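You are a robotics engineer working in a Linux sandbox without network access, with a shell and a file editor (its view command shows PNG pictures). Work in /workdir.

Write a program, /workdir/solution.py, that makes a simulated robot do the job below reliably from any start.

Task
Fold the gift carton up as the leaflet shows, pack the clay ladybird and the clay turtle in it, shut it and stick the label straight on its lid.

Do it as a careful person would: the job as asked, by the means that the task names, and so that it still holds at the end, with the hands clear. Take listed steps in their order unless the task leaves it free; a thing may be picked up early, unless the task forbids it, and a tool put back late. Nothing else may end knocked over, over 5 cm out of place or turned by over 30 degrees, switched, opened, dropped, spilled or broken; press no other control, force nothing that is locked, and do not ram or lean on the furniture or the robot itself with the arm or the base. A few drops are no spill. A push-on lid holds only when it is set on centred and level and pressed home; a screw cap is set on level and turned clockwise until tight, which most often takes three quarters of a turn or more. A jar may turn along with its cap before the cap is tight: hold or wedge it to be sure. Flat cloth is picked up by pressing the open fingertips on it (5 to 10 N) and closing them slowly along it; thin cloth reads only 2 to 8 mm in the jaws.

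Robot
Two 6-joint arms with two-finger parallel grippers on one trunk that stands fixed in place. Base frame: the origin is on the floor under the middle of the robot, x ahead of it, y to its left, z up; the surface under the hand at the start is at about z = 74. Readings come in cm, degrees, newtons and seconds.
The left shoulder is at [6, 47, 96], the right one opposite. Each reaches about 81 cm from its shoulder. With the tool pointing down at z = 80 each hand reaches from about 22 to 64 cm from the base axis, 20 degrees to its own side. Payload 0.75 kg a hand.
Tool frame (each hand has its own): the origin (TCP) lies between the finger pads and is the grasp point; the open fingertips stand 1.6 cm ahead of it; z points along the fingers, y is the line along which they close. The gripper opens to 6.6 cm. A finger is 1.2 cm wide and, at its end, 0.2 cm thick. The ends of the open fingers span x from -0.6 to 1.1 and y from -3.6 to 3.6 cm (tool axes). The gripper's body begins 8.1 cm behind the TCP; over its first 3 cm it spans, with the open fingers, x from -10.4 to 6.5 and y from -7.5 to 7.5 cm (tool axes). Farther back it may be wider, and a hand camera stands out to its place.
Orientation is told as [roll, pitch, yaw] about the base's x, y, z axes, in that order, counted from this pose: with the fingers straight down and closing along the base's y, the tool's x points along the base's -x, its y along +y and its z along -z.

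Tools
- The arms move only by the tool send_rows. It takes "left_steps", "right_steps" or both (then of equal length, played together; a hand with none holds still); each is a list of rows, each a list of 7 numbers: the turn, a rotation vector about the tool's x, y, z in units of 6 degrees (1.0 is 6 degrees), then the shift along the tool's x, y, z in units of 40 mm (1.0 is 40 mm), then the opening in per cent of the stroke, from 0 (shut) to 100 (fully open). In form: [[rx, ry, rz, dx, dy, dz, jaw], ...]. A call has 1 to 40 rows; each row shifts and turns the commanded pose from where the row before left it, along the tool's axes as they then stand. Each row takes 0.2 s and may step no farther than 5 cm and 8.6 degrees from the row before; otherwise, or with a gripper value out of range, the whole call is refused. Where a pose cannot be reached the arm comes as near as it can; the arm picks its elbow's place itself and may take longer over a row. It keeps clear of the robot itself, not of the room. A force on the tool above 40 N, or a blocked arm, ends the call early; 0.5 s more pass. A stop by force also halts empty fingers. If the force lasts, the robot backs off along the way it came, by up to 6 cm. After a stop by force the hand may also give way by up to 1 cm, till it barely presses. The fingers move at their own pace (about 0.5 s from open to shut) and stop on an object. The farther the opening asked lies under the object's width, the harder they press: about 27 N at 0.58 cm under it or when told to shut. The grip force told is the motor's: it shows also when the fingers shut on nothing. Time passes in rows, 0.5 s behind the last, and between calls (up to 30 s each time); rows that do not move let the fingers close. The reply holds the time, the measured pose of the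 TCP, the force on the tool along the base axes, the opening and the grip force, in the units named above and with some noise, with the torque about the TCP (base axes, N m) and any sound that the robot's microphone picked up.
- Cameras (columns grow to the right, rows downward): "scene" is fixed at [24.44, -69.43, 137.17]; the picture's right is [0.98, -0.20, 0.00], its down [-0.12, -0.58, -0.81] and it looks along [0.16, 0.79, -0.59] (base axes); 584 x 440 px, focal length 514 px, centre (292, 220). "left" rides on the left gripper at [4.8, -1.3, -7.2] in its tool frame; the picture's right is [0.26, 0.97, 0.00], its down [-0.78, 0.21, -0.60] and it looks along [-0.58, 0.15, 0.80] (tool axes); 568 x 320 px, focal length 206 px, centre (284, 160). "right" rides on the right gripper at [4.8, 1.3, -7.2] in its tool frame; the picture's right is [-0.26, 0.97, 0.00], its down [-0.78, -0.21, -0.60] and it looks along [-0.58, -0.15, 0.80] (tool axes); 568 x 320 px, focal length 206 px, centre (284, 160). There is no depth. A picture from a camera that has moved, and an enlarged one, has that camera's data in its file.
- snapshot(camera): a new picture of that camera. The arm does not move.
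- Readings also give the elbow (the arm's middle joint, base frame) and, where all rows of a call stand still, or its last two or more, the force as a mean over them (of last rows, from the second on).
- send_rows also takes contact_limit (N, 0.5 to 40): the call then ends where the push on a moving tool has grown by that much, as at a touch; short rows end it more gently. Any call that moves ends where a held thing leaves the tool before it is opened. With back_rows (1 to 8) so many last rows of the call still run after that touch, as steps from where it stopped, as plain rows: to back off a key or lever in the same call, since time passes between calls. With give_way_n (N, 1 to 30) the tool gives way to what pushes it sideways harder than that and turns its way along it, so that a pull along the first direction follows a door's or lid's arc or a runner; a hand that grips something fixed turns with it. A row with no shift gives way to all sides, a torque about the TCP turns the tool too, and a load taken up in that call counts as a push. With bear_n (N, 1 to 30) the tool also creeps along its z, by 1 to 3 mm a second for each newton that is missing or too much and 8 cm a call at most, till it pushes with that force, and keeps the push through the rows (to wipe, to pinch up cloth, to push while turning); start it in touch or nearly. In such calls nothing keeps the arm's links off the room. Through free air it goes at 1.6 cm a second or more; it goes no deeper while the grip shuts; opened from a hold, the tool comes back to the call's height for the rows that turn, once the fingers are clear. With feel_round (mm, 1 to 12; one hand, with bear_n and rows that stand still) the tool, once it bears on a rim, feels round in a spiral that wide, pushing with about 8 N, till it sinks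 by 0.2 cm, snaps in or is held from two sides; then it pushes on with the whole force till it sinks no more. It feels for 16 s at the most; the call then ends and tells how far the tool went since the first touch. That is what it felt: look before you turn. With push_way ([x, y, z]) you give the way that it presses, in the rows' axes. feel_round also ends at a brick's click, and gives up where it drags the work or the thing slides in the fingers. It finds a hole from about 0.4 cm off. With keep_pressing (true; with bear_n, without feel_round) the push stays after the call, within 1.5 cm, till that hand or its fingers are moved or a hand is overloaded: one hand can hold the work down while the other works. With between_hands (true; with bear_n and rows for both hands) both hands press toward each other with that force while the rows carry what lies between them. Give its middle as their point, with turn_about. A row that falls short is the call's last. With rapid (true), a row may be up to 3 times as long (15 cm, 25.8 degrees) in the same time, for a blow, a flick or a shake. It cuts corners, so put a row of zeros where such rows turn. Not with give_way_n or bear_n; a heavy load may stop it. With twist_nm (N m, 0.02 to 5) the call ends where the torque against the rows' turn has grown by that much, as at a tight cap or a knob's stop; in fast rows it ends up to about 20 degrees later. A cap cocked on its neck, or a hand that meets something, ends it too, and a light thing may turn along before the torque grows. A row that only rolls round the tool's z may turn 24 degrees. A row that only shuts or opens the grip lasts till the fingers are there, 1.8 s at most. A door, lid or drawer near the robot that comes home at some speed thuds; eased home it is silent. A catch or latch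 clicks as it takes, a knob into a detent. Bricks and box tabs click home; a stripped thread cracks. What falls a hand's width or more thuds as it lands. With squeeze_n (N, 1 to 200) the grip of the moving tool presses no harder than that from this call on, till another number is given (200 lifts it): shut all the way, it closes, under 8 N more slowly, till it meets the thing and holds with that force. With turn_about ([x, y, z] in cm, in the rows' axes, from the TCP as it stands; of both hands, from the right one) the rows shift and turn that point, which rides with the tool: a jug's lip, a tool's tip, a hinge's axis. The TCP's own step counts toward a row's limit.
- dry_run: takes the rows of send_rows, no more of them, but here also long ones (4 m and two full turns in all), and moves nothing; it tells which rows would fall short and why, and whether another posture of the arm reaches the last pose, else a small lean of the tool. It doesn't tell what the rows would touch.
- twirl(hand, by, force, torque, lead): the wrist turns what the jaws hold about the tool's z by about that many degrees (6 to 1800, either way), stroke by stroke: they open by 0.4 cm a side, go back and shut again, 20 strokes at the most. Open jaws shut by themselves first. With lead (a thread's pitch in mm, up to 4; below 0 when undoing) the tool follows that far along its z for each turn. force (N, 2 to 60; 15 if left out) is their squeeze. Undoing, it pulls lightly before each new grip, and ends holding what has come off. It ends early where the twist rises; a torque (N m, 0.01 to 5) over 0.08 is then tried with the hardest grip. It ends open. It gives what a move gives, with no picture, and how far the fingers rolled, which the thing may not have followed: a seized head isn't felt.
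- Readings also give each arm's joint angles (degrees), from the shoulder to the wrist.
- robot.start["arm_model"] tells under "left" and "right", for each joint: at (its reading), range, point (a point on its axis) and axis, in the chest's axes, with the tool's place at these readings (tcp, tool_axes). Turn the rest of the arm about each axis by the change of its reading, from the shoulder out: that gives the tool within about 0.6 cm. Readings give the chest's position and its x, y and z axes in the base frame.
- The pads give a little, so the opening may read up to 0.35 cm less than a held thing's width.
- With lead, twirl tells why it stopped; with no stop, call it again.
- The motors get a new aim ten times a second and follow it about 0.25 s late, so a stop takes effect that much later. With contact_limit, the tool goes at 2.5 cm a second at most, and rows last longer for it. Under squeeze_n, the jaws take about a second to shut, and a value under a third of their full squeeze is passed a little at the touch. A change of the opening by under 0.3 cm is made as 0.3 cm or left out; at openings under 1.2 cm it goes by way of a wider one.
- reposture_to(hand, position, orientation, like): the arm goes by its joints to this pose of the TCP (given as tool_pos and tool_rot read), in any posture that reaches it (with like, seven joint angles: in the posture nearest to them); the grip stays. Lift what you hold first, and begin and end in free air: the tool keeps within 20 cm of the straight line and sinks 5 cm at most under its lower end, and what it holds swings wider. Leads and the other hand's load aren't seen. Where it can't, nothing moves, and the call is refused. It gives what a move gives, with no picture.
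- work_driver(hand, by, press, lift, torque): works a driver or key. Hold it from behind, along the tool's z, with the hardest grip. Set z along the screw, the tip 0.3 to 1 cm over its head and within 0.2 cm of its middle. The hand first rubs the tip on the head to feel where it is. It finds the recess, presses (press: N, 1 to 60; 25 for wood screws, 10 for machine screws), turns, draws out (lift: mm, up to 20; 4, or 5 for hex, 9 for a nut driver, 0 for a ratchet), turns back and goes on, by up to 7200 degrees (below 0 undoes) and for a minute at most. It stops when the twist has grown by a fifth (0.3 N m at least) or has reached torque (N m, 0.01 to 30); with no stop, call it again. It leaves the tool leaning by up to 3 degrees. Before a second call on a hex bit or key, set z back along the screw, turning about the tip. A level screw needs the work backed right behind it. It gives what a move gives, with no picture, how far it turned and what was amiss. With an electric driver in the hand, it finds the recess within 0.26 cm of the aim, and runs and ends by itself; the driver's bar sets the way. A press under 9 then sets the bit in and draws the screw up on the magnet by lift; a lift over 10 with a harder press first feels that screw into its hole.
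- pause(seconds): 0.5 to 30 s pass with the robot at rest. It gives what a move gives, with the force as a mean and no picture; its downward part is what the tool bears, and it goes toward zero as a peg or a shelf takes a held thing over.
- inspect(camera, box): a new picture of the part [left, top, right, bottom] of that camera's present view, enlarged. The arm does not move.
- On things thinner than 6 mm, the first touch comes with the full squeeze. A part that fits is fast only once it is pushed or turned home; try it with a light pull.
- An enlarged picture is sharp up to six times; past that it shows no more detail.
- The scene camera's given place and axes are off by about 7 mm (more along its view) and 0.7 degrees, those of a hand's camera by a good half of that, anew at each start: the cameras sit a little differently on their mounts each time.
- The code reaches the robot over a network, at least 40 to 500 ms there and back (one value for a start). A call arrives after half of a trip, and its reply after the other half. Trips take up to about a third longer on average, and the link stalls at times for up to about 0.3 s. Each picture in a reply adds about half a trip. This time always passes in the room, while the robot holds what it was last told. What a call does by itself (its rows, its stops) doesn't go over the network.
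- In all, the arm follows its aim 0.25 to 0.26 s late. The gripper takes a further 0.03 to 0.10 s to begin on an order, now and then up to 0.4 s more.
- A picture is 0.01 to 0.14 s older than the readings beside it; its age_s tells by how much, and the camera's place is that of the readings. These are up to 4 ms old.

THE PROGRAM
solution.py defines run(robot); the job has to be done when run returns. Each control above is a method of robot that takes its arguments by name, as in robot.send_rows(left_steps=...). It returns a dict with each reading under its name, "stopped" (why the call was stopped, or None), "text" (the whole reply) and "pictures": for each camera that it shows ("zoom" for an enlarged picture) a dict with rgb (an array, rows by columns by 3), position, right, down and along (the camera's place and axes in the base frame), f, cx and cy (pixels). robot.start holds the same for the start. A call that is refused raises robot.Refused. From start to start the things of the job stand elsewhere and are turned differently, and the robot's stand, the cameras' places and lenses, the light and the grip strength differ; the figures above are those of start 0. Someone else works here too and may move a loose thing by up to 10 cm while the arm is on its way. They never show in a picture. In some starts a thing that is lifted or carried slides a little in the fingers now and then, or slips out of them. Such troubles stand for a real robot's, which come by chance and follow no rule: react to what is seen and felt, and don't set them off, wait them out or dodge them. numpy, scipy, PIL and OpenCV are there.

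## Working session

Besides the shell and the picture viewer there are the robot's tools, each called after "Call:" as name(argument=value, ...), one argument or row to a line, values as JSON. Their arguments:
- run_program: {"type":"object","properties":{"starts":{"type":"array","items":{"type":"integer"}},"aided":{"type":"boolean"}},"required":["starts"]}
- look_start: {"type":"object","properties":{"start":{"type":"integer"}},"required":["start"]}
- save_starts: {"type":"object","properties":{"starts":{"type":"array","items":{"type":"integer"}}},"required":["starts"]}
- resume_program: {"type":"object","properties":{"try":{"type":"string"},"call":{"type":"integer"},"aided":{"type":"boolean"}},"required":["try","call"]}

Start 0 reads:
clock: 0.0
left_tool_pos: [35.17, 22.42, 106.09]
left_tool_rot: [0.5, 0.6, -0.1]
left_ft_force: [-0.5, 0.7, -0.3]
left_moment: [-0.03, 0.0, 0.0]
left_finger_gap: 6.61
left_finger_force: 0.0
left_joint angles: [40.1, 4.8, 0.0, 84.0, 0.0, 92.1, 40.0]
left_elbow: [12.48, 41.6, 125.41]
right_tool_pos: [28.42, -4.94, 107.75]
right_tool_rot: [-0.9, 0.4, 0.2]
right_ft_force: [-0.2, -0.4, -1.2]
right_moment: [0.0, -0.02, 0.01]
right_finger_gap: 6.61
right_finger_force: 0.0
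right_joint angles: [61.9, 27.2, 0.0, 47.8, 0.0, 106.0, 61.7]
right_elbow: [14.89, -30.21, 120.01]
chest position: [0.0, -0.01, 95.99]
chest axes: [[1.0, 0.0, 0.0], [0.0, 1.0, 0.0], [0.0, 0.0, 1.0]]
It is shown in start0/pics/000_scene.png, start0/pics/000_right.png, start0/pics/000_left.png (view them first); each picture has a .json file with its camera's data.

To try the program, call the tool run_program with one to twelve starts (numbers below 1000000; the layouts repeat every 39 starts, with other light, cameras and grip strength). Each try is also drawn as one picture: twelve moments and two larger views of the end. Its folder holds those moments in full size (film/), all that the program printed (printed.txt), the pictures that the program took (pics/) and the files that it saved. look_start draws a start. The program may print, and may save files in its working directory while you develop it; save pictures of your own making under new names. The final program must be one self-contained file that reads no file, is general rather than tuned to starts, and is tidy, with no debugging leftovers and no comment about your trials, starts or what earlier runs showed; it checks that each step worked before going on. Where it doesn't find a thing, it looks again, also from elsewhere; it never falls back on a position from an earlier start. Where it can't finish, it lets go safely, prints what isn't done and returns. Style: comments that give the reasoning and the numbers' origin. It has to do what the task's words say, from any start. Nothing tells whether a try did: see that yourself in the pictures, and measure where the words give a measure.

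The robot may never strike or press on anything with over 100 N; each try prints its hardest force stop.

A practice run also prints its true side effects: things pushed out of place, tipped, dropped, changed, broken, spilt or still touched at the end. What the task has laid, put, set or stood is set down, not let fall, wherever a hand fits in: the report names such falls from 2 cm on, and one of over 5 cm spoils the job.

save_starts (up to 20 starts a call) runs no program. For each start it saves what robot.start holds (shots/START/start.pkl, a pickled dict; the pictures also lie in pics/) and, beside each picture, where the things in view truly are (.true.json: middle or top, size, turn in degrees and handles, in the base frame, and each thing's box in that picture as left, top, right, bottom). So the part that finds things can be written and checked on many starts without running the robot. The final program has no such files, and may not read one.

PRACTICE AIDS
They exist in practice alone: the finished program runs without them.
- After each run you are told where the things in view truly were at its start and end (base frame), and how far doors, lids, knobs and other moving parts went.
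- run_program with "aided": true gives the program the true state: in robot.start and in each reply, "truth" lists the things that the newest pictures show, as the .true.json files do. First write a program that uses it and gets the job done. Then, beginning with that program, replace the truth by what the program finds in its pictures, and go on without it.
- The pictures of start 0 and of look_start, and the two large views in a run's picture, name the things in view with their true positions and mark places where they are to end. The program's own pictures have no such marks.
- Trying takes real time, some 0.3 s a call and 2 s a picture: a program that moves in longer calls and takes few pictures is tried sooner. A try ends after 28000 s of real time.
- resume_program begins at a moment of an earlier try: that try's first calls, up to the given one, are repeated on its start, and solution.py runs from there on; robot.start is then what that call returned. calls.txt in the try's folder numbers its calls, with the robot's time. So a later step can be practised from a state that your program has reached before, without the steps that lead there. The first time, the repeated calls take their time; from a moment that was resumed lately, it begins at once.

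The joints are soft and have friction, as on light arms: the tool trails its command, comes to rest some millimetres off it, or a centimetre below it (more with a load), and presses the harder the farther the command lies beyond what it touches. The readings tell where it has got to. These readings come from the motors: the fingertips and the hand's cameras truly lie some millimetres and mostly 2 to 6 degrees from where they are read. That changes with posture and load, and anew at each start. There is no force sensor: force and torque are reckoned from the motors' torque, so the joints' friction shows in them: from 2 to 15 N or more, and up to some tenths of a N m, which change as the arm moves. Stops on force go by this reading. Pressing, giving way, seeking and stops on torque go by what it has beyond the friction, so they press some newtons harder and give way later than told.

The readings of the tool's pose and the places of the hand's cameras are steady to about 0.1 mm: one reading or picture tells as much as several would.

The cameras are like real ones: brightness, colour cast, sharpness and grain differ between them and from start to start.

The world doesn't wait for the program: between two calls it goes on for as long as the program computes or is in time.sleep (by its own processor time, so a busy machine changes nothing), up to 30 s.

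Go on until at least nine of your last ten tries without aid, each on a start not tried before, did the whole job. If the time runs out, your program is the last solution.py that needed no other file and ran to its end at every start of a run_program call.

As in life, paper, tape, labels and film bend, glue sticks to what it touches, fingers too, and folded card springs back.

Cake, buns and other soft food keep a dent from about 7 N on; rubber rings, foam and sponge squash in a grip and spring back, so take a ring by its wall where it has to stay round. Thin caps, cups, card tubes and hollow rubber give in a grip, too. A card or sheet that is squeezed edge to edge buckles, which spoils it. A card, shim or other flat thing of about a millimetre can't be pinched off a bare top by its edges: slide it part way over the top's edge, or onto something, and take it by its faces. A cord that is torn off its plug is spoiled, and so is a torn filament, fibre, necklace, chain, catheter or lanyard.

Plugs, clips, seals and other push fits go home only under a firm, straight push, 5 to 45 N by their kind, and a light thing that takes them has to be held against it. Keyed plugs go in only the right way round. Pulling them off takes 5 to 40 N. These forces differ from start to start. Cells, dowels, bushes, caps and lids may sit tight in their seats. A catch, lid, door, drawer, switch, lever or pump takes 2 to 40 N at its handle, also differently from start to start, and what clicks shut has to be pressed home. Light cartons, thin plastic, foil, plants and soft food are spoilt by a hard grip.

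```bash
cd /workdir; ls -laR . | head -50; cat start0/pics/*.json; nproc; free -g; python3 -c "import cv2, scipy, numpy; print(cv2.__version__, scipy.__version__, numpy.__version__)"
```

```text
.:
total 16
drwxr-xr-x  4 agent agent 4096 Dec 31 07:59 .
drwxr-xr-x 22 root  root  4096 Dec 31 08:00 ..
drwxr-xr-x  2 agent agent 4096 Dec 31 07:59 pics
drwxr-xr-x  3 agent agent 4096 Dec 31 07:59 start0

./pics:
total 8
drwxr-xr-x 2 agent agent 4096 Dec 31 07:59 .
drwxr-xr-x 4 agent agent 4096 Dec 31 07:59 ..

./start0:
total 12
drwxr-xr-x 3 agent agent 4096 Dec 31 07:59 .
drwxr-xr-x 4 agent agent 4096 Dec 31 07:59 ..
drwxr-xr-x 2 agent agent 4096 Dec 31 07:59 pics

./start0/pics:
total 836
drwxr-xr-x 2 agent agent   4096 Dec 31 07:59 .
drwxr-xr-x 3 agent agent   4096 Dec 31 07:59 ..
-rw-r--r-- 1 agent agent    196 Jan  1  1970 000_left.json
-rw-r--r-- 1 agent agent 217053 Jan  1  1970 000_left.png
-rw-r--r-- 1 agent agent    195 Jan  1  1970 000_right.json
-rw-r--r-- 1 agent agent 269124 Jan  1  1970 000_right.png
-rw-r--r-- 1 agent agent    195 Jan  1  1970 000_scene.json
-rw-r--r-- 1 agent agent 346397 Jan  1  1970 000_scene.png
{"position": [30.42, 21.06, 113.44], "right": [-0.2559, 0.9667, 0.0114], "down": [0.7804, 0.1997, 0.5926], "along": [0.5705, 0.1605, -0.8054], "f": 206.4, "cx": 284.0, "cy": 160.0, "age_s": 0.033}{"position": [23.7, -3.62, 115.04], "right": [0.2506, 0.9679, -0.015], "down": [0.7799, -0.1927, 0.5954], "along": [0.5735, -0.161, -0.8033], "f": 206.4, "cx": 284.0, "cy": 160.0, "age_s": 0.047}{"position": [24.44, -69.43, 137.17], "right": [0.9799, -0.1996, 0.0], "down": [-0.1181, -0.5796, -0.8063], "along": [0.1609, 0.79, -0.5916], "f": 513.8, "cx": 292.0, "cy": 220.0, "age_s": 0.105}2
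               total        used        free      shared  buff/cache   available
Mem:               3           0           3           0           0           3
Swap:              0           0           0
4.12.0 1.16.1 2.3.5
```

View /workdir/start0/pics/000_scene.png

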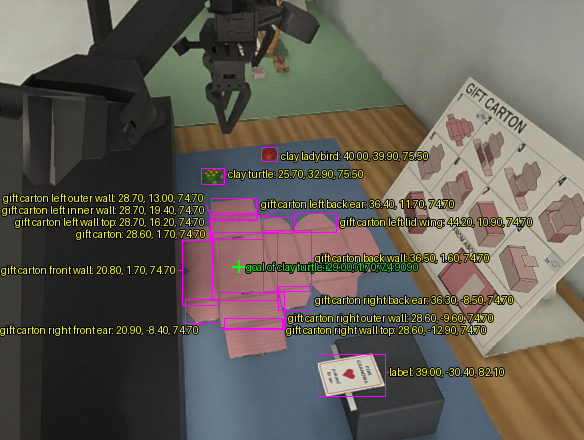

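View /workdir/start0/pics/000_right.png

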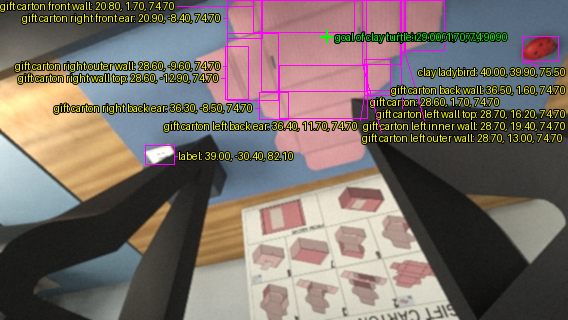

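View /workdir/start0/pics/000_left.png

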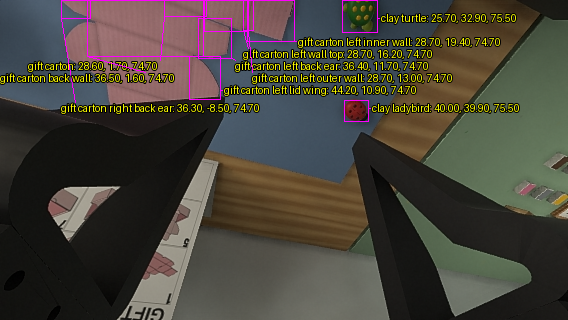

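Call:
save_starts(
  starts=[0,1,2,3,4,5,6,7,8,9,10,11,12,13,14,15,16,17,18,19],
)

```text
shots/0: start.pkl, pics/000_scene.true.json, pics/000_right.true.json, pics/000_left.true.json
shots/1: start.pkl, pics/000_scene.true.json, pics/000_right.true.json, pics/000_left.true.json
shots/2: start.pkl, pics/000_scene.true.json, pics/000_right.true.json, pics/000_left.true.json
shots/3: start.pkl, pics/000_scene.true.json, pics/000_right.true.json, pics/000_left.true.json
shots/4: start.pkl, pics/000_scene.true.json, pics/000_right.true.json, pics/000_left.true.json
shots/5: start.pkl, pics/000_scene.true.json, pics/000_right.true.json, pics/000_left.true.json
shots/6: start.pkl, pics/000_scene.true.json, pics/000_right.true.json, pics/000_left.true.json
shots/7: start.pkl, pics/000_scene.true.json, pics/000_right.true.json, pics/000_left.true.json
shots/8: start.pkl, pics/000_scene.true.json, pics/000_right.true.json, pics/000_left.true.json
shots/9: start.pkl, pics/000_scene.true.json, pics/000_right.true.json, pics/000_left.true.json
shots/10: start.pkl, pics/000_scene.true.json, pics/000_right.true.json, pics/000_left.true.json
shots/11: start.pkl, pics/000_scene.true.json, pics/000_right.true.json, pics/000_left.true.json
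shots/12: start.pkl, pics/000_scene.true.json, pics/000_right.true.json, pics/000_left.true.json
shots/13: start.pkl, pics/000_scene.true.json, pics/000_right.true.json, pics/000_left.true.json
shots/14: start.pkl, pics/000_scene.true.json, pics/000_right.true.json, pics/000_left.true.json
shots/15: start.pkl, pics/000_scene.true.json, pics/000_right.true.json, pics/000_left.true.json
shots/16: start.pkl, pics/000_scene.true.json, pics/000_right.true.json, pics/000_left.true.json
shots/17: start.pkl, pics/000_scene.true.json, pics/000_right.true.json, pics/000_left.true.json
shots/18: start.pkl, pics/000_scene.true.json, pics/000_right.true.json, pics/000_left.true.json
shots/19: start.pkl, pics/000_scene.true.json, pics/000_right.true.json, pics/000_left.true.json
```

```bash
cd /workdir; ls shots shots/0 pics | head -80; cat shots/0/*scene*.true.json
```

```text
pics:

shots:
0
1
10
11
12
13
14
15
16
17
18
19
2
3
4
5
6
7
8
9

shots/0:
pics
start.pklcat: 'shots/0/*scene*.true.json': No such file or directory
```

```bash
cd /workdir; ls shots/0/pics; cat shots/0/pics/000_scene.true.json; echo; echo; cat shots/0/pics/000_right.true.json; python3 -c "
import pickle
d=pickle.load(open('shots/0/start.pkl','rb'))
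for k,v in d.items():
    if k!='pictures': print(k, ':', v)
print(d['pictures'].keys())
"
```

```text
000_left.json
000_left.png
000_left.true.json
000_right.json
000_right.png
000_right.true.json
000_scene.json
000_scene.png
000_scene.true.json
{"time_s": 0.0, "things": [{"name": "gift carton", "centre": [28.6, 1.7, 74.7], "size": [16.6, 9.8, 0.3], "yaw": -90.0, "tilt": 0, "foot_top_z": [74.6, 74.9], "box": [212, 232, 277, 300]}, {"name": "clay ladybird", "centre": [40.0, 39.9, 75.5], "size": [5.4, 3.8, 1.8], "yaw": 72.0, "tilt": 0, "foot_top_z": [74.6, 76.4], "box": [261, 147, 277, 161]}, {"name": "gift carton inside", "top": [29.0, 1.7, 74.9], "size": [12.2, 7.1], "yaw": -90.0}, {"name": "clay turtle", "centre": [25.7, 32.9, 75.5], "size": [5.8, 4.2, 1.8], "yaw": 55.0, "tilt": 0, "foot_top_z": [74.6, 76.4], "box": [201, 168, 224, 184]}, {"name": "label", "centre": [39.0, -30.4, 82.1], "size": [5.0, 7.5, 0.0], "yaw": -90.0, "tilt": 0, "foot_top_z": [82.1, 82.2], "box": [317, 354, 385, 396]}, {"name": "gift carton left inner wall", "centre": [28.7, 19.4, 74.7], "handles": [[28.7, 21.6, 74.7]], "moves": "turns", "axis": [1.0, 0.0, 0.0], "pivot": [28.7, 16.6, 74.7], "now": -0.0, "shut_open": [90.0, 0.0], "box": [211, 198, 256, 219]}, {"name": "gift carton left wall top", "centre": [28.7, 16.2, 74.7], "moves": "turns", "axis": [1.0, 0.0, 0.0], "pivot": [28.7, 15.9, 74.7], "now": -0.0, "shut_open": [90.0, 0.0], "box": [211, 213, 257, 220]}, {"name": "gift carton left back ear", "centre": [36.4, 11.7, 74.7], "handles": [[36.0, 13.3, 74.7]], "moves": "turns", "axis": [1.0, 0.0, 0.0], "pivot": [36.6, 9.6, 74.7], "now": 0.0, "shut_open": [90.0, 0.0], "box": [261, 217, 291, 233]}, {"name": "gift carton left outer wall", "centre": [28.7, 13.0, 74.7], "moves": "turns", "axis": [1.0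, 0.0, 0.0], "pivot": [28.7, 10.0, 74.7], "now": 0.0, "shut_open": [90.0, 0.0], "box": [210, 215, 263, 239]}, {"name": "gift carton right outer wall", "centre": [28.6, -9.6, 74.7], "moves": "turns", "axis": [-1.0, 0.0, 0.0], "pivot": [28.6, -6.7, 74.7], "now": 0.0, "shut_open": [90.0, 0.0], "box": [219, 292, 284, 328]}, {"name": "gift carton right front ear", "centre": [20.9, -8.4, 74.7], "handles": [[21.3, -10.0, 74.7]], "moves": "turns", "axis": [-1.0, 0.0, 0.0], "pivot": [20.7, -6.3, 74.7], "now": -0.0, "shut_open": [90.0, 0.0], "box": [185, 299, 219, 323]}, {"name": "gift carton right wall top", "centre": [28.6, -12.9, 74.7], "moves": "turns", "axis": [-1.0, 0.0, 0.0], "pivot": [28.6, -12.6, 74.7], "now": -0.0, "shut_open": [90.0, 0.0], "box": [224, 318, 282, 329]}, {"name": "gift carton right back ear", "centre": [36.3, -8.5, 74.7], "handles": [[35.9, -10.1, 74.7]], "moves": "turns", "axis": [-1.0, 0.0, 0.0], "pivot": [36.5, -6.4, 74.7], "now": 0.0, "shut_open": [90.0, 0.0], "box": [278, 286, 311, 310]}, {"name": "gift carton front wall", "centre": [20.8, 1.7, 74.7], "moves": "turns", "axis": [0.0, 1.0, 0.0], "pivot": [23.7, 1.7, 74.7], "now": 0.0, "shut_open": [90.0, 0.0], "box": [182, 240, 219, 305]}, {"name": "gift carton left lid wing", "centre": [44.2, 10.9, 74.7], "handles": [[45.2, 13.0, 74.7]], "moves": "turns", "axis": [1.0, 0.0, 0.0], "pivot": [44.1, 8.8, 74.7], "now": 0.0, "shut_open": [90.0, 0.0], "box": [294, 213, 336, 232]}, {"name": "gift carton back wall", "centre": [36.5, 1.6, 74.7], "moves": "turns", "axis": [0.0, -1.0, 0.0], "pivot": [33.5, 1.6, 74.7], "now": -0.0, "shut_open": [90.0, 0.0], "box": [263, 230, 311, 291]}]}

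{"time_s": 0.0, "things": [{"name": "gift carton", "centre": [28.6, 1.7, 74.7], "size": [16.6, 9.8, 0.3], "yaw": -90.0, "tilt": 0, "foot_top_z": [74.6, 74.9], "box": [261, 0, 366, 91]}, {"name": "clay ladybird", "centre": [40.0, 39.9, 75.5], "size": [5.4, 3.8, 1.8], "yaw": 72.0, "tilt": 0, "foot_top_z": [74.6, 76.4], "box": [522, 36, 558, 61]}, {"name": "gift carton inside", "top": [29.0, 1.7, 74.9], "size": [12.2, 7.1], "yaw": -90.0}, {"name": "clay turtle", "centre": [25.7, 32.9, 75.5], "size": [5.8, 4.2, 1.8], "yaw": 55.0, "tilt": 0, "foot_top_z": [74.6, 76.4]}, {"name": "label", "centre": [39.0, -30.4, 82.1], "size": [5.0, 7.5, 0.0], "yaw": -90.0, "tilt": 0, "foot_top_z": [82.1, 82.2], "box": [145, 145, 174, 164]}, {"name": "gift carton left inner wall", "centre": [28.7, 19.4, 74.7], "handles": [[28.7, 21.6, 74.7]], "moves": "turns", "axis": [1.0, 0.0, 0.0], "pivot": [28.7, 16.6, 74.7], "now": -0.0, "shut_open": [90.0, 0.0], "box": [404, 0, 444, 50]}, {"name": "gift carton left wall top", "centre": [28.7, 16.2, 74.7], "moves": "turns", "axis": [1.0, 0.0, 0.0], "pivot": [28.7, 15.9, 74.7], "now": -0.0, "shut_open": [90.0, 0.0], "box": [400, 0, 405, 52]}, {"name": "gift carton left back ear", "centre": [36.4, 11.7, 74.7], "handles": [[36.0, 13.3, 74.7]], "moves": "turns", "axis": [1.0, 0.0, 0.0], "pivot": [36.6, 9.6, 74.7], "now": 0.0, "shut_open": [90.0, 0.0], "box": [364, 59, 390, 95]}, {"name": "gift carton left outer wall", "centre": [28.7, 13.0, 74.7], "moves": "turns", "axis": [1.0, 0.0, 0.0], "pivot": [28.7, 10.0, 74.7], "now": 0.0, "shut_open": [90.0, 0.0], "box": [362, 0, 401, 64]}, {"name": "gift carton right outer wall", "centre": [28.6, -9.6, 74.7], "moves": "turns", "axis": [-1.0, 0.0, 0.0], "pivot": [28.6, -6.7, 74.7], "now": 0.0, "shut_open": [90.0, 0.0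], "box": [227, 33, 278, 100]}, {"name": "gift carton right front ear", "centre": [20.9, -8.4, 74.7], "handles": [[21.3, -10.0, 74.7]], "moves": "turns", "axis": [-1.0, 0.0, 0.0], "pivot": [20.7, -6.3, 74.7], "now": -0.0, "shut_open": [90.0, 0.0], "box": [227, 0, 262, 38]}, {"name": "gift carton right wall top", "centre": [28.6, -12.9, 74.7], "moves": "turns", "axis": [-1.0, 0.0, 0.0], "pivot": [28.6, -12.6, 74.7], "now": -0.0, "shut_open": [90.0, 0.0], "box": [225, 46, 248, 99]}, {"name": "gift carton right back ear", "centre": [36.3, -8.5, 74.7], "handles": [[35.9, -10.1, 74.7]], "moves": "turns", "axis": [-1.0, 0.0, 0.0], "pivot": [36.5, -6.4, 74.7], "now": 0.0, "shut_open": [90.0, 0.0], "box": [259, 92, 288, 119]}, {"name": "gift carton front wall", "centre": [20.8, 1.7, 74.7], "moves": "turns", "axis": [0.0, 1.0, 0.0], "pivot": [23.7, 1.7, 74.7], "now": 0.0, "shut_open": [90.0, 0.0], "box": [253, 0, 354, 32]}, {"name": "gift carton left lid wing", "centre": [44.2, 10.9, 74.7], "handles": [[45.2, 13.0, 74.7]], "moves": "turns", "axis": [1.0, 0.0, 0.0], "pivot": [44.1, 8.8, 74.7], "now": 0.0, "shut_open": [90.0, 0.0]}, {"name": "gift carton back wall", "centre": [36.5, 1.6, 74.7], "moves": "turns", "axis": [0.0, -1.0, 0.0], "pivot": [33.5, 1.6, 74.7], "now": -0.0, "shut_open": [90.0, 0.0], "box": [279, 65, 367, 118]}]}stopped : None
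text : clock: 0.0
left_tool_pos: [35.17, 22.42, 106.09]
left_tool_rot: [0.5, 0.6, -0.1]
left_ft_force: [-0.5, 0.7, -0.3]
left_moment: [-0.03, 0.0, 0.0]
left_finger_gap: 6.61
left_finger_force: 0.0
left_joint angles: [40.1, 4.8, 0.0, 84.0, 0.0, 92.1, 40.0]
left_elbow: [12.48, 41.6, 125.41]
right_tool_pos: [28.42, -4.94, 107.75]
right_tool_rot: [-0.9, 0.4, 0.2]
right_ft_force: [-0.2, -0.4, -1.2]
right_moment: [0.0, -0.02, 0.01]
right_finger_gap: 6.61
right_finger_force: 0.0
right_joint angles: [61.9, 27.2, 0.0, 47.8, 0.0, 106.0, 61.7]
right_elbow: [14.89, -30.21, 120.01]
chest position: [0.0, -0.01, 95.99]
chest axes: [[1.0, 0.0, 0.0], [0.0, 1.0, 0.0], [0.0, 0.0, 1.0]]
clock : 0.0
left_tool_pos : [35.17, 22.42, 106.09]
left_tool_rot : [0.5, 0.6, -0.1]
left_ft_force : [-0.5, 0.7, -0.3]
left_moment : [-0.03, 0.0, 0.0]
left_finger_gap : 6.61
left_finger_force : 0.0
left_joint angles : [40.1, 4.8, 0.0, 84.0, 0.0, 92.1, 40.0]
left_elbow : [12.48, 41.6, 125.41]
right_tool_pos : [28.42, -4.94, 107.75]
right_tool_rot : [-0.9, 0.4, 0.2]
right_ft_force : [-0.2, -0.4, -1.2]
right_moment : [0.0, -0.02, 0.01]
right_finger_gap : 6.61
right_finger_force : 0.0
right_joint angles : [61.9, 27.2, 0.0, 47.8, 0.0, 106.0, 61.7]
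right_elbow : [14.89, -30.21, 120.01]
chest position : [0.0, -0.01, 95.99]
chest axes : [[1.0, 0.0, 0.0], [0.0, 1.0, 0.0], [0.0, 0.0, 1.0]]
arm_model : {'left': {'at': [40.1, 4.79, 0.01, 83.97, 0.01, 92.06, 39.96], 'range': [[-175.0, 175.0], [-104.0, 70.0], [0.0, 0.0], [2.0, 178.0], [-175.0, 175.0], [-105.0, 126.0], [-175.0, 175.0]], 'point': [[6.0, 47.0, -4.8], [6.0, 47.0, 0.0], [6.0, 47.0, 0.0], [12.45, 41.56, 29.4], [27.75, 28.68, 29.83], [35.39, 22.24, 30.05], [35.28, 22.34, 19.58]], 'axis': [[0.0, 0.0, -1.0], [0.6442, 0.7649, 0.0], [0.0, 0.0, 0.0], [0.6442, 0.7649, 0.0], [-0.7647, 0.644, -0.0218], [0.6442, 0.7649, -0.0001], [0.0109, -0.009, 0.9999]], 'slides': [False, False, False, False, False, False, False], 'tcp': [35.18, 22.42, 10.08], 'tool_axes': [[-0.9999, 0.0016, 0.0101], [0.0017, 1.0, 0.009], [-0.0101, 0.009, -0.9999]]}, 'right': {'at': [61.93, 27.22, 0.0, 47.78, 0.01, 105.97, 61.67], 'range': [[-175.0, 175.0], [-104.0, 70.0], [0.0, 0.0], [2.0, 178.0], [-175.0, 175.0], [-105.0, 126.0], [-175.0, 175.0]], 'point': [[6.0, -47.0, -4.81], [6.0, -47.0, 0.0], [6.0, -47.0, 0.0], [14.95, -30.22, 23.95], [24.04, -13.17, 29.13], [28.59, -4.65, 31.72], [28.5, -4.8, 21.24]], 'axis': [[0.0, 0.0, 1.0], [-0.8824, 0.4705, 0.0], [0.0, 0.0, 0.0], [-0.8824, 0.4705, 0.0], [0.4545, 0.8523, 0.2588], [-0.8824, 0.4705, 0.0002], [-0.0082, -0.0149, -0.9999]], 'slides': [False, False, False, False, False, False, False], 'tcp': [28.43, -4.95, 11.74], 'tool_axes': [[-1.0, -0.0038, 0.0075], [-0.0039, 0.9999, -0.0149], [-0.0074, -0.0149, -0.9999]]}}
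dict_keys(['scene', 'right', 'left'])
```

Call:
save_starts(
  starts=[20,21,22,23,24,25,26,27,28,29,30,31,32,33,34,35,36,37,38,39],
)

```text
shots/20: start.pkl, pics/000_scene.true.json, pics/000_right.true.json, pics/000_left.true.json
shots/21: start.pkl, pics/000_scene.true.json, pics/000_right.true.json, pics/000_left.true.json
shots/22: start.pkl, pics/000_scene.true.json, pics/000_right.true.json, pics/000_left.true.json
shots/23: start.pkl, pics/000_scene.true.json, pics/000_right.true.json, pics/000_left.true.json
shots/24: start.pkl, pics/000_scene.true.json, pics/000_right.true.json, pics/000_left.true.json
shots/25: start.pkl, pics/000_scene.true.json, pics/000_right.true.json, pics/000_left.true.json
shots/26: start.pkl, pics/000_scene.true.json, pics/000_right.true.json, pics/000_left.true.json
shots/27: start.pkl, pics/000_scene.true.json, pics/000_right.true.json, pics/000_left.true.json
shots/28: start.pkl, pics/000_scene.true.json, pics/000_right.true.json, pics/000_left.true.json
shots/29: start.pkl, pics/000_scene.true.json, pics/000_right.true.json, pics/000_left.true.json
shots/30: start.pkl, pics/000_scene.true.json, pics/000_right.true.json, pics/000_left.true.json
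shots/31: start.pkl, pics/000_scene.true.json, pics/000_right.true.json, pics/000_left.true.json
shots/32: start.pkl, pics/000_scene.true.json, pics/000_right.true.json, pics/000_left.true.json
shots/33: start.pkl, pics/000_scene.true.json, pics/000_right.true.json, pics/000_left.true.json
shots/34: start.pkl, pics/000_scene.true.json, pics/000_right.true.json, pics/000_left.true.json
shots/35: start.pkl, pics/000_scene.true.json, pics/000_right.true.json, pics/000_left.true.json
shots/36: start.pkl, pics/000_scene.true.json, pics/000_right.true.json, pics/000_left.true.json
shots/37: start.pkl, pics/000_scene.true.json, pics/000_right.true.json, pics/000_left.true.json
shots/38: start.pkl, pics/000_scene.true.json, pics/000_right.true.json, pics/000_left.true.json
shots/39: start.pkl, pics/000_scene.true.json, pics/000_right.true.json, pics/000_left.true.json
```

```bash
cd /workdir; mkdir -p dev; cat > dev/mont.py <<'E'
import pickle, numpy as np, cv2, json
ims=[]
for s in range(40):
    d=pickle.load(open(f'shots/{s}/start.pkl','rb'))
    im=d['pictures']['scene']['rgb'][:,:,::-1].copy()
    cv2.putText(im,str(s),(5,30),0,1,(0,255,255),2)
    ims.append(im)
    T={}
    for c in ['scene','left','right']:
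        for t in json.load(open(f'shots/{s}/pics/000_{c}.true.json'))['things']: T[t['name']]=t
    print(s, [ (k.replace('gift ','').replace('clay ',''),T[k].get('centre'),T[k].get('size'),T[k].get('yaw')) for k in T if 'moves' not in T[k] and 'inside' not in k])
for k in range(4):
    a=ims[k*9:k*9+9]
    cv2.imwrite(f'dev/m{k}.png',np.vstack([np.hstack(a[i*3:i*3+3]) for i in range(3)]))
E
python3 dev/mont.py
```

```text
0 [('carton', [28.6, 1.7, 74.7], [16.6, 9.8, 0.3], -90.0), ('ladybird', [40.0, 39.9, 75.5], [5.4, 3.8, 1.8], 72.0), ('turtle', [25.7, 32.9, 75.5], [5.8, 4.2, 1.8], 55.0), ('label', [39.0, -30.4, 82.1], [5.0, 7.5, 0.0], -90.0)]
1 [('carton', [33.3, 9.7, 74.7], [16.6, 9.8, 0.3], -90.0), ('ladybird', [30.7, 46.8, 75.5], [5.4, 3.8, 1.8], -174.0), ('turtle', [46.7, 37.3, 75.5], [5.8, 4.2, 1.8], 174.0), ('label', [44.0, -22.3, 82.1], [5.0, 7.5, 0.0], -90.0), ('blue craft board', [40.8, 9.7, 74.3], [88.0, 43.0, 0.6], -90.0)]
2 [('carton', [33.2, -2.0, 74.7], [16.6, 9.8, 0.3], -90.0), ('ladybird', [47.2, 24.2, 75.5], [5.4, 3.8, 1.8], 162.0), ('turtle', [36.4, 30.0, 75.5], [5.8, 4.2, 1.8], 124.0), ('label', [43.5, -34.1, 82.1], [5.0, 7.5, 0.0], -90.0)]
3 [('carton', [33.5, 0.1, 74.7], [16.6, 9.8, 0.3], -90.0), ('ladybird', [50.1, 21.9, 75.5], [5.4, 3.8, 1.8], -81.0), ('turtle', [49.0, 34.8, 75.5], [5.8, 4.2, 1.8], -90.0), ('label', [43.9, -32.0, 82.1], [5.0, 7.5, 0.0], -90.0), ('blue craft board', [41.0, 0.0, 74.3], [88.0, 43.0, 0.6], -90.0)]
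4 [('carton', [33.6, 15.4, 74.7], [16.6, 9.8, 0.3], -91.0), ('ladybird', [46.3, 38.0, 75.5], [5.4, 3.8, 1.8], 106.0), ('turtle', [39.0, 53.6, 75.5], [5.8, 4.2, 1.8], -89.0), ('label', [43.8, -16.8, 82.1], [5.0, 7.5, 0.0], -91.0), ('blue craft board', [41.1, 15.3, 74.3], [88.0, 43.0, 0.6], -91.0), ('label feeder', [48.4, -16.8, 78.3], [12.0, 11.8, 7.5], -91.0)]
5 [('carton', [29.0, 3.0, 74.7], [16.6, 9.8, 0.3], -90.0), ('ladybird', [38.1, 26.7, 75.5], [5.4, 3.8, 1.8], -131.0), ('turtle', [49.6, 28.2, 75.5], [5.8, 4.2, 1.8], 53.0), ('label', [39.5, -29.0, 82.1], [5.0, 7.5, 0.0], -90.0)]
6 [('carton', [33.3, 1.5, 74.7], [16.6, 9.8, 0.3], -91.0), ('ladybird', [50.2, 31.4, 75.5], [5.4, 3.8, 1.8], 91.0), ('turtle', [44.6, 20.6, 75.5], [5.8, 4.2, 1.8], 161.0), ('label', [43.6, -30.6, 82.1], [5.0, 7.5, 0.0], -91.0)]
7 [('carton', [34.0, -2.0, 74.7], [16.6, 9.8, 0.3], -90.0), ('ladybird', [55.7, 30.5, 75.5], [5.4, 3.8, 1.8], -11.0), ('turtle', [42.9, 20.2, 75.5], [5.8, 4.2, 1.8], 55.0), ('label', [44.5, -34.0, 82.1], [5.0, 7.5, 0.0], -90.0)]
8 [('carton', [33.7, 5.8, 74.7], [16.6, 9.8, 0.3], -90.0), ('ladybird', [53.0, 28.3, 75.5], [5.4, 3.8, 1.8], 159.0), ('turtle', [42.0, 32.2, 75.5], [5.8, 4.2, 1.8], -28.0), ('label', [44.3, -26.2, 82.1], [5.0, 7.5, 0.0], -90.0), ('blue craft board', [41.2, 5.8, 74.3], [88.0, 43.0, 0.6], -90.0)]
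9 [('carton', [28.0, 5.9, 74.7], [16.6, 9.8, 0.3], -90.0), ('ladybird', [40.9, 27.2, 75.5], [5.4, 3.8, 1.8], 63.0), ('turtle', [37.1, 37.2, 75.5], [5.8, 4.2, 1.8], 150.0), ('label', [38.7, -26.1, 82.1], [5.0, 7.5, 0.0], -90.0), ('blue craft board', [35.5, 5.9, 74.3], [88.0, 43.0, 0.6], -90.0)]
10 [('carton', [28.4, 1.7, 74.7], [16.6, 9.8, 0.3], -90.0), ('ladybird', [43.5, 30.1, 75.5], [5.4, 3.8, 1.8], 177.0), ('turtle', [35.8, 29.7, 75.5], [5.8, 4.2, 1.8], 96.0), ('label', [39.2, -30.3, 82.1], [5.0, 7.5, 0.0], -90.0), ('blue craft board', [35.9, 1.7, 74.3], [88.0, 43.0, 0.6], -90.0), ('label feeder', [43.8, -30.2, 78.3], [12.0, 11.8, 7.5], -90.0)]
11 [('carton', [33.4, -6.1, 74.7], [16.6, 9.8, 0.3], -90.0), ('ladybird', [36.0, 19.1, 75.5], [5.4, 3.8, 1.8], 61.0), ('turtle', [37.2, 31.2, 75.5], [5.8, 4.2, 1.8], -62.0), ('label', [43.7, -38.2, 82.1], [5.0, 7.5, 0.0], -90.0)]
12 [('carton', [28.4, 8.7, 74.7], [16.6, 9.8, 0.3], -90.0), ('ladybird', [38.4, 26.8, 75.5], [5.4, 3.8, 1.8], -87.0), ('turtle', [47.8, 38.8, 75.5], [5.8, 4.2, 1.8], 72.0), ('label', [39.1, -23.2, 82.1], [5.0, 7.5, 0.0], -90.0), ('label feeder', [43.6, -23.2, 78.3], [12.0, 11.8, 7.5], -90.0)]
13 [('carton', [33.8, 13.2, 74.7], [16.6, 9.8, 0.3], -91.0), ('ladybird', [52.2, 50.5, 75.5], [5.4, 3.8, 1.8], 93.0), ('turtle', [31.9, 43.8, 75.5], [5.8, 4.2, 1.8], -57.0), ('label', [44.1, -18.9, 82.1], [5.0, 7.5, 0.0], -91.0), ('blue craft board', [41.3, 13.2, 74.3], [88.0, 43.0, 0.6], -91.0), ('label feeder', [48.6, -18.9, 78.3], [12.0, 11.8, 7.5], -91.0)]
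14 [('carton', [34.0, 3.0, 74.7], [16.6, 9.8, 0.3], -90.0), ('ladybird', [34.9, 42.2, 75.5], [5.4, 3.8, 1.8], -45.0), ('turtle', [45.7, 24.5, 75.5], [5.8, 4.2, 1.8], 156.0), ('label', [44.5, -29.0, 82.1], [5.0, 7.5, 0.0], -90.0)]
15 [('carton', [28.8, -5.2, 74.7], [16.6, 9.8, 0.3], -90.0), ('ladybird', [31.1, 19.8, 75.5], [5.4, 3.8, 1.8], 59.0), ('turtle', [49.0, 25.5, 75.5], [5.8, 4.2, 1.8], 128.0), ('label', [39.4, -37.2, 82.1], [5.0, 7.5, 0.0], -90.0), ('label feeder', [44.0, -37.1, 78.3], [12.0, 11.8, 7.5], -90.0)]
16 [('carton', [33.7, 10.8, 74.7], [16.6, 9.8, 0.3], -90.0), ('ladybird', [44.2, 37.4, 75.5], [5.4, 3.8, 1.8], 9.0), ('turtle', [31.7, 45.9, 75.5], [5.8, 4.2, 1.8], -103.0), ('label', [44.3, -21.2, 82.1], [5.0, 7.5, 0.0], -90.0), ('blue craft board', [41.2, 10.8, 74.3], [88.0, 43.0, 0.6], -90.0)]
17 [('carton', [34.0, 13.0, 74.7], [16.6, 9.8, 0.3], -90.0), ('ladybird', [54.4, 37.9, 75.5], [5.4, 3.8, 1.8], -155.0), ('turtle', [51.2, 29.2, 75.5], [5.8, 4.2, 1.8], -142.0), ('label', [44.5, -19.0, 82.1], [5.0, 7.5, 0.0], -90.0), ('blue craft board', [41.5, 13.0, 74.3], [88.0, 43.0, 0.6], -90.0)]
18 [('carton', [38.9, -0.4, 74.7], [16.6, 9.8, 0.3], -90.0), ('ladybird', [48.5, 20.2, 75.5], [5.4, 3.8, 1.8], 30.0), ('turtle', [52.1, 38.0, 75.5], [5.8, 4.2, 1.8], 23.0), ('label', [49.6, -32.4, 82.1], [5.0, 7.5, 0.0], -90.0), ('blue craft board', [46.4, -0.4, 74.3], [88.0, 43.0, 0.6], -90.0)]
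19 [('carton', [28.0, -4.2, 74.7], [16.6, 9.8, 0.3], -90.0), ('ladybird', [37.4, 23.8, 75.5], [5.4, 3.8, 1.8], -30.0), ('turtle', [31.9, 34.8, 75.5], [5.8, 4.2, 1.8], -32.0), ('label', [38.6, -36.1, 82.1], [5.0, 7.5, 0.0], -90.0), ('blue craft board', [35.5, -4.1, 74.3], [88.0, 43.0, 0.6], -90.0)]
20 [('carton', [34.0, 13.0, 74.7], [16.6, 9.8, 0.3], -90.0), ('ladybird', [51.7, 43.1, 75.5], [5.4, 3.8, 1.8], 138.0), ('turtle', [37.5, 51.5, 75.5], [5.8, 4.2, 1.8], 102.0), ('label', [44.5, -19.0, 82.1], [5.0, 7.5, 0.0], -90.0), ('blue craft board', [41.5, 13.0, 74.3], [88.0, 43.0, 0.6], -90.0)]
21 [('carton', [33.7, 8.6, 74.7], [16.6, 9.8, 0.3], -90.0), ('ladybird', [54.2, 34.5, 75.5], [5.4, 3.8, 1.8], -157.0), ('turtle', [40.0, 47.4, 75.5], [5.8, 4.2, 1.8], -40.0), ('label', [44.2, -23.4, 82.1], [5.0, 7.5, 0.0], -90.0), ('blue craft board', [41.2, 8.6, 74.3], [88.0, 43.0, 0.6], -90.0)]
22 [('carton', [29.0, 13.0, 74.7], [16.6, 9.8, 0.3], -90.0), ('ladybird', [42.7, 40.5, 75.5], [5.4, 3.8, 1.8], -118.0), ('turtle', [41.5, 49.6, 75.5], [5.8, 4.2, 1.8], 44.0), ('label', [39.5, -19.0, 82.1], [5.0, 7.5, 0.0], -90.0), ('blue craft board', [36.5, 13.0, 74.3], [88.0, 43.0, 0.6], -90.0)]
23 [('carton', [28.7, -2.8, 74.7], [16.6, 9.8, 0.3], -90.0), ('ladybird', [42.6, 33.1, 75.5], [5.4, 3.8, 1.8], -10.0), ('turtle', [36.9, 23.8, 75.5], [5.8, 4.2, 1.8], 35.0), ('label', [39.3, -34.8, 82.1], [5.0, 7.5, 0.0], -90.0), ('blue craft board', [36.2, -2.8, 74.3], [88.0, 43.0, 0.6], -90.0)]
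24 [('carton', [29.0, 6.3, 74.7], [16.6, 9.8, 0.3], -90.0), ('ladybird', [32.4, 46.0, 75.5], [5.4, 3.8, 1.8], 153.0), ('turtle', [41.7, 39.8, 75.5], [5.8, 4.2, 1.8], 177.0), ('label', [39.4, -25.8, 82.1], [5.0, 7.5, 0.0], -90.0), ('blue craft board', [36.5, 6.2, 74.3], [88.0, 43.0, 0.6], -90.0)]
25 [('carton', [28.4, -5.6, 74.7], [16.6, 9.8, 0.3], -91.0), ('ladybird', [50.1, 14.5, 75.5], [5.4, 3.8, 1.8], 121.0), ('turtle', [49.2, 26.4, 75.5], [5.8, 4.2, 1.8], 55.0), ('label', [38.6, -37.7, 82.1], [5.0, 7.5, 0.0], -91.0)]
26 [('carton', [33.6, 4.6, 74.7], [16.6, 9.8, 0.3], -91.0), ('ladybird', [49.9, 32.0, 75.5], [5.4, 3.8, 1.8], -129.0), ('turtle', [49.6, 23.3, 75.5], [5.8, 4.2, 1.8], -160.0), ('label', [43.7, -27.5, 82.1], [5.0, 7.5, 0.0], -91.0)]
27 [('carton', [29.0, 13.0, 74.7], [16.6, 9.8, 0.3], -90.0), ('ladybird', [48.0, 34.4, 75.5], [5.4, 3.8, 1.8], -73.0), ('turtle', [33.6, 38.1, 75.5], [5.8, 4.2, 1.8], -106.0), ('label', [39.5, -19.0, 82.1], [5.0, 7.5, 0.0], -90.0), ('blue craft board', [36.5, 13.0, 74.3], [88.0, 43.0, 0.6], -90.0), ('label feeder', [44.1, -19.0, 78.3], [12.0, 11.8, 7.5], -90.0)]
28 [('carton', [33.4, 4.4, 74.7], [16.6, 9.8, 0.3], -90.0), ('ladybird', [33.1, 32.7, 75.5], [5.4, 3.8, 1.8], 56.0), ('turtle', [53.1, 39.1, 75.5], [5.8, 4.2, 1.8], 125.0), ('label', [44.0, -27.6, 82.1], [5.0, 7.5, 0.0], -90.0), ('blue craft board', [40.9, 4.4, 74.3], [88.0, 43.0, 0.6], -90.0)]
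29 [('carton', [34.0, -2.0, 74.7], [16.6, 9.8, 0.3], -90.0), ('ladybird', [51.4, 18.6, 75.5], [5.4, 3.8, 1.8], 64.0), ('turtle', [53.8, 29.1, 75.5], [5.8, 4.2, 1.8], -77.0), ('label', [44.5, -34.0, 82.1], [5.0, 7.5, 0.0], -90.0), ('blue craft board', [41.5, -2.0, 74.3], [88.0, 43.0, 0.6], -90.0)]
30 [('carton', [29.0, -2.0, 74.7], [16.6, 9.8, 0.3], -90.0), ('ladybird', [48.5, 28.5, 75.5], [5.4, 3.8, 1.8], 53.0), ('turtle', [49.9, 18.3, 75.5], [5.8, 4.2, 1.8], 88.0), ('label', [39.5, -34.0, 82.1], [5.0, 7.5, 0.0], -90.0), ('blue craft board', [36.5, -2.0, 74.3], [88.0, 43.0, 0.6], -90.0), ('label feeder', [44.1, -34.0, 78.3], [12.0, 11.8, 7.5], -90.0)]
31 [('carton', [29.0, 13.0, 74.7], [16.6, 9.8, 0.3], -90.0), ('ladybird', [35.2, 52.0, 75.5], [5.4, 3.8, 1.8], 52.0), ('turtle', [44.3, 46.5, 75.5], [5.8, 4.2, 1.8], -61.0), ('label', [39.5, -19.0, 82.1], [5.0, 7.5, 0.0], -90.0), ('blue craft board', [36.5, 13.0, 74.3], [88.0, 43.0, 0.6], -90.0)]
32 [('carton', [38.8, -0.9, 74.7], [16.6, 9.8, 0.3], -91.0), ('ladybird', [42.5, 28.3, 75.5], [5.4, 3.8, 1.8], -66.0), ('turtle', [57.7, 36.7, 75.5], [5.8, 4.2, 1.8], 53.0), ('label', [49.1, -33.0, 82.1], [5.0, 7.5, 0.0], -91.0), ('blue craft board', [46.3, -1.0, 74.3], [88.0, 43.0, 0.6], -91.0)]
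33 [('carton', [33.6, 0.0, 74.7], [16.6, 9.8, 0.3], -90.0), ('ladybird', [50.2, 32.3, 75.5], [5.4, 3.8, 1.8], -21.0), ('turtle', [51.0, 16.4, 75.5], [5.8, 4.2, 1.8], -72.0), ('label', [44.2, -32.0, 82.1], [5.0, 7.5, 0.0], -90.0)]
34 [('carton', [38.8, 1.1, 74.7], [16.6, 9.8, 0.3], -90.0), ('ladybird', [54.9, 38.4, 75.5], [5.4, 3.8, 1.8], 79.0), ('turtle', [59.3, 20.3, 75.5], [5.8, 4.2, 1.8], 49.0), ('label', [49.2, -31.0, 82.1], [5.0, 7.5, 0.0], -90.0)]
35 [('carton', [28.6, -5.1, 74.7], [16.6, 9.8, 0.3], -90.0), ('ladybird', [42.0, 31.8, 75.5], [5.4, 3.8, 1.8], -106.0), ('turtle', [29.0, 32.7, 75.5], [5.8, 4.2, 1.8], -77.0), ('label', [39.0, -37.1, 82.1], [5.0, 7.5, 0.0], -90.0)]
36 [('carton', [34.0, -2.0, 74.7], [16.6, 9.8, 0.3], -90.0), ('ladybird', [55.4, 20.1, 75.5], [5.4, 3.8, 1.8], 11.0), ('turtle', [39.9, 32.4, 75.5], [5.8, 4.2, 1.8], 98.0), ('label', [44.5, -34.0, 82.1], [5.0, 7.5, 0.0], -90.0), ('blue craft board', [41.5, -2.0, 74.3], [88.0, 43.0, 0.6], -90.0)]
37 [('carton', [34.0, -2.0, 74.7], [16.6, 9.8, 0.3], -90.0), ('ladybird', [48.5, 23.0, 75.5], [5.4, 3.8, 1.8], 95.0), ('turtle', [36.9, 35.3, 75.5], [5.8, 4.2, 1.8], 6.0), ('label', [44.5, -34.0, 82.1], [5.0, 7.5, 0.0], -90.0)]
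38 [('carton', [29.0, 8.0, 74.7], [16.6, 9.8, 0.3], -90.0), ('ladybird', [43.3, 28.2, 75.5], [5.4, 3.8, 1.8], -81.0), ('turtle', [50.4, 37.4, 75.5], [5.8, 4.2, 1.8], 12.0), ('label', [39.5, -24.0, 82.1], [5.0, 7.5, 0.0], -90.0)]
39 [('carton', [28.6, 1.7, 74.7], [16.6, 9.8, 0.3], -90.0), ('ladybird', [40.0, 39.9, 75.5], [5.4, 3.8, 1.8], 72.0), ('turtle', [25.7, 32.9, 75.5], [5.8, 4.2, 1.8], 55.0), ('label', [39.0, -30.4, 82.1], [5.0, 7.5, 0.0], -90.0), ('blue craft board', [36.1, 1.6, 74.3], [88.0, 43.0, 0.6], -90.0)]
```

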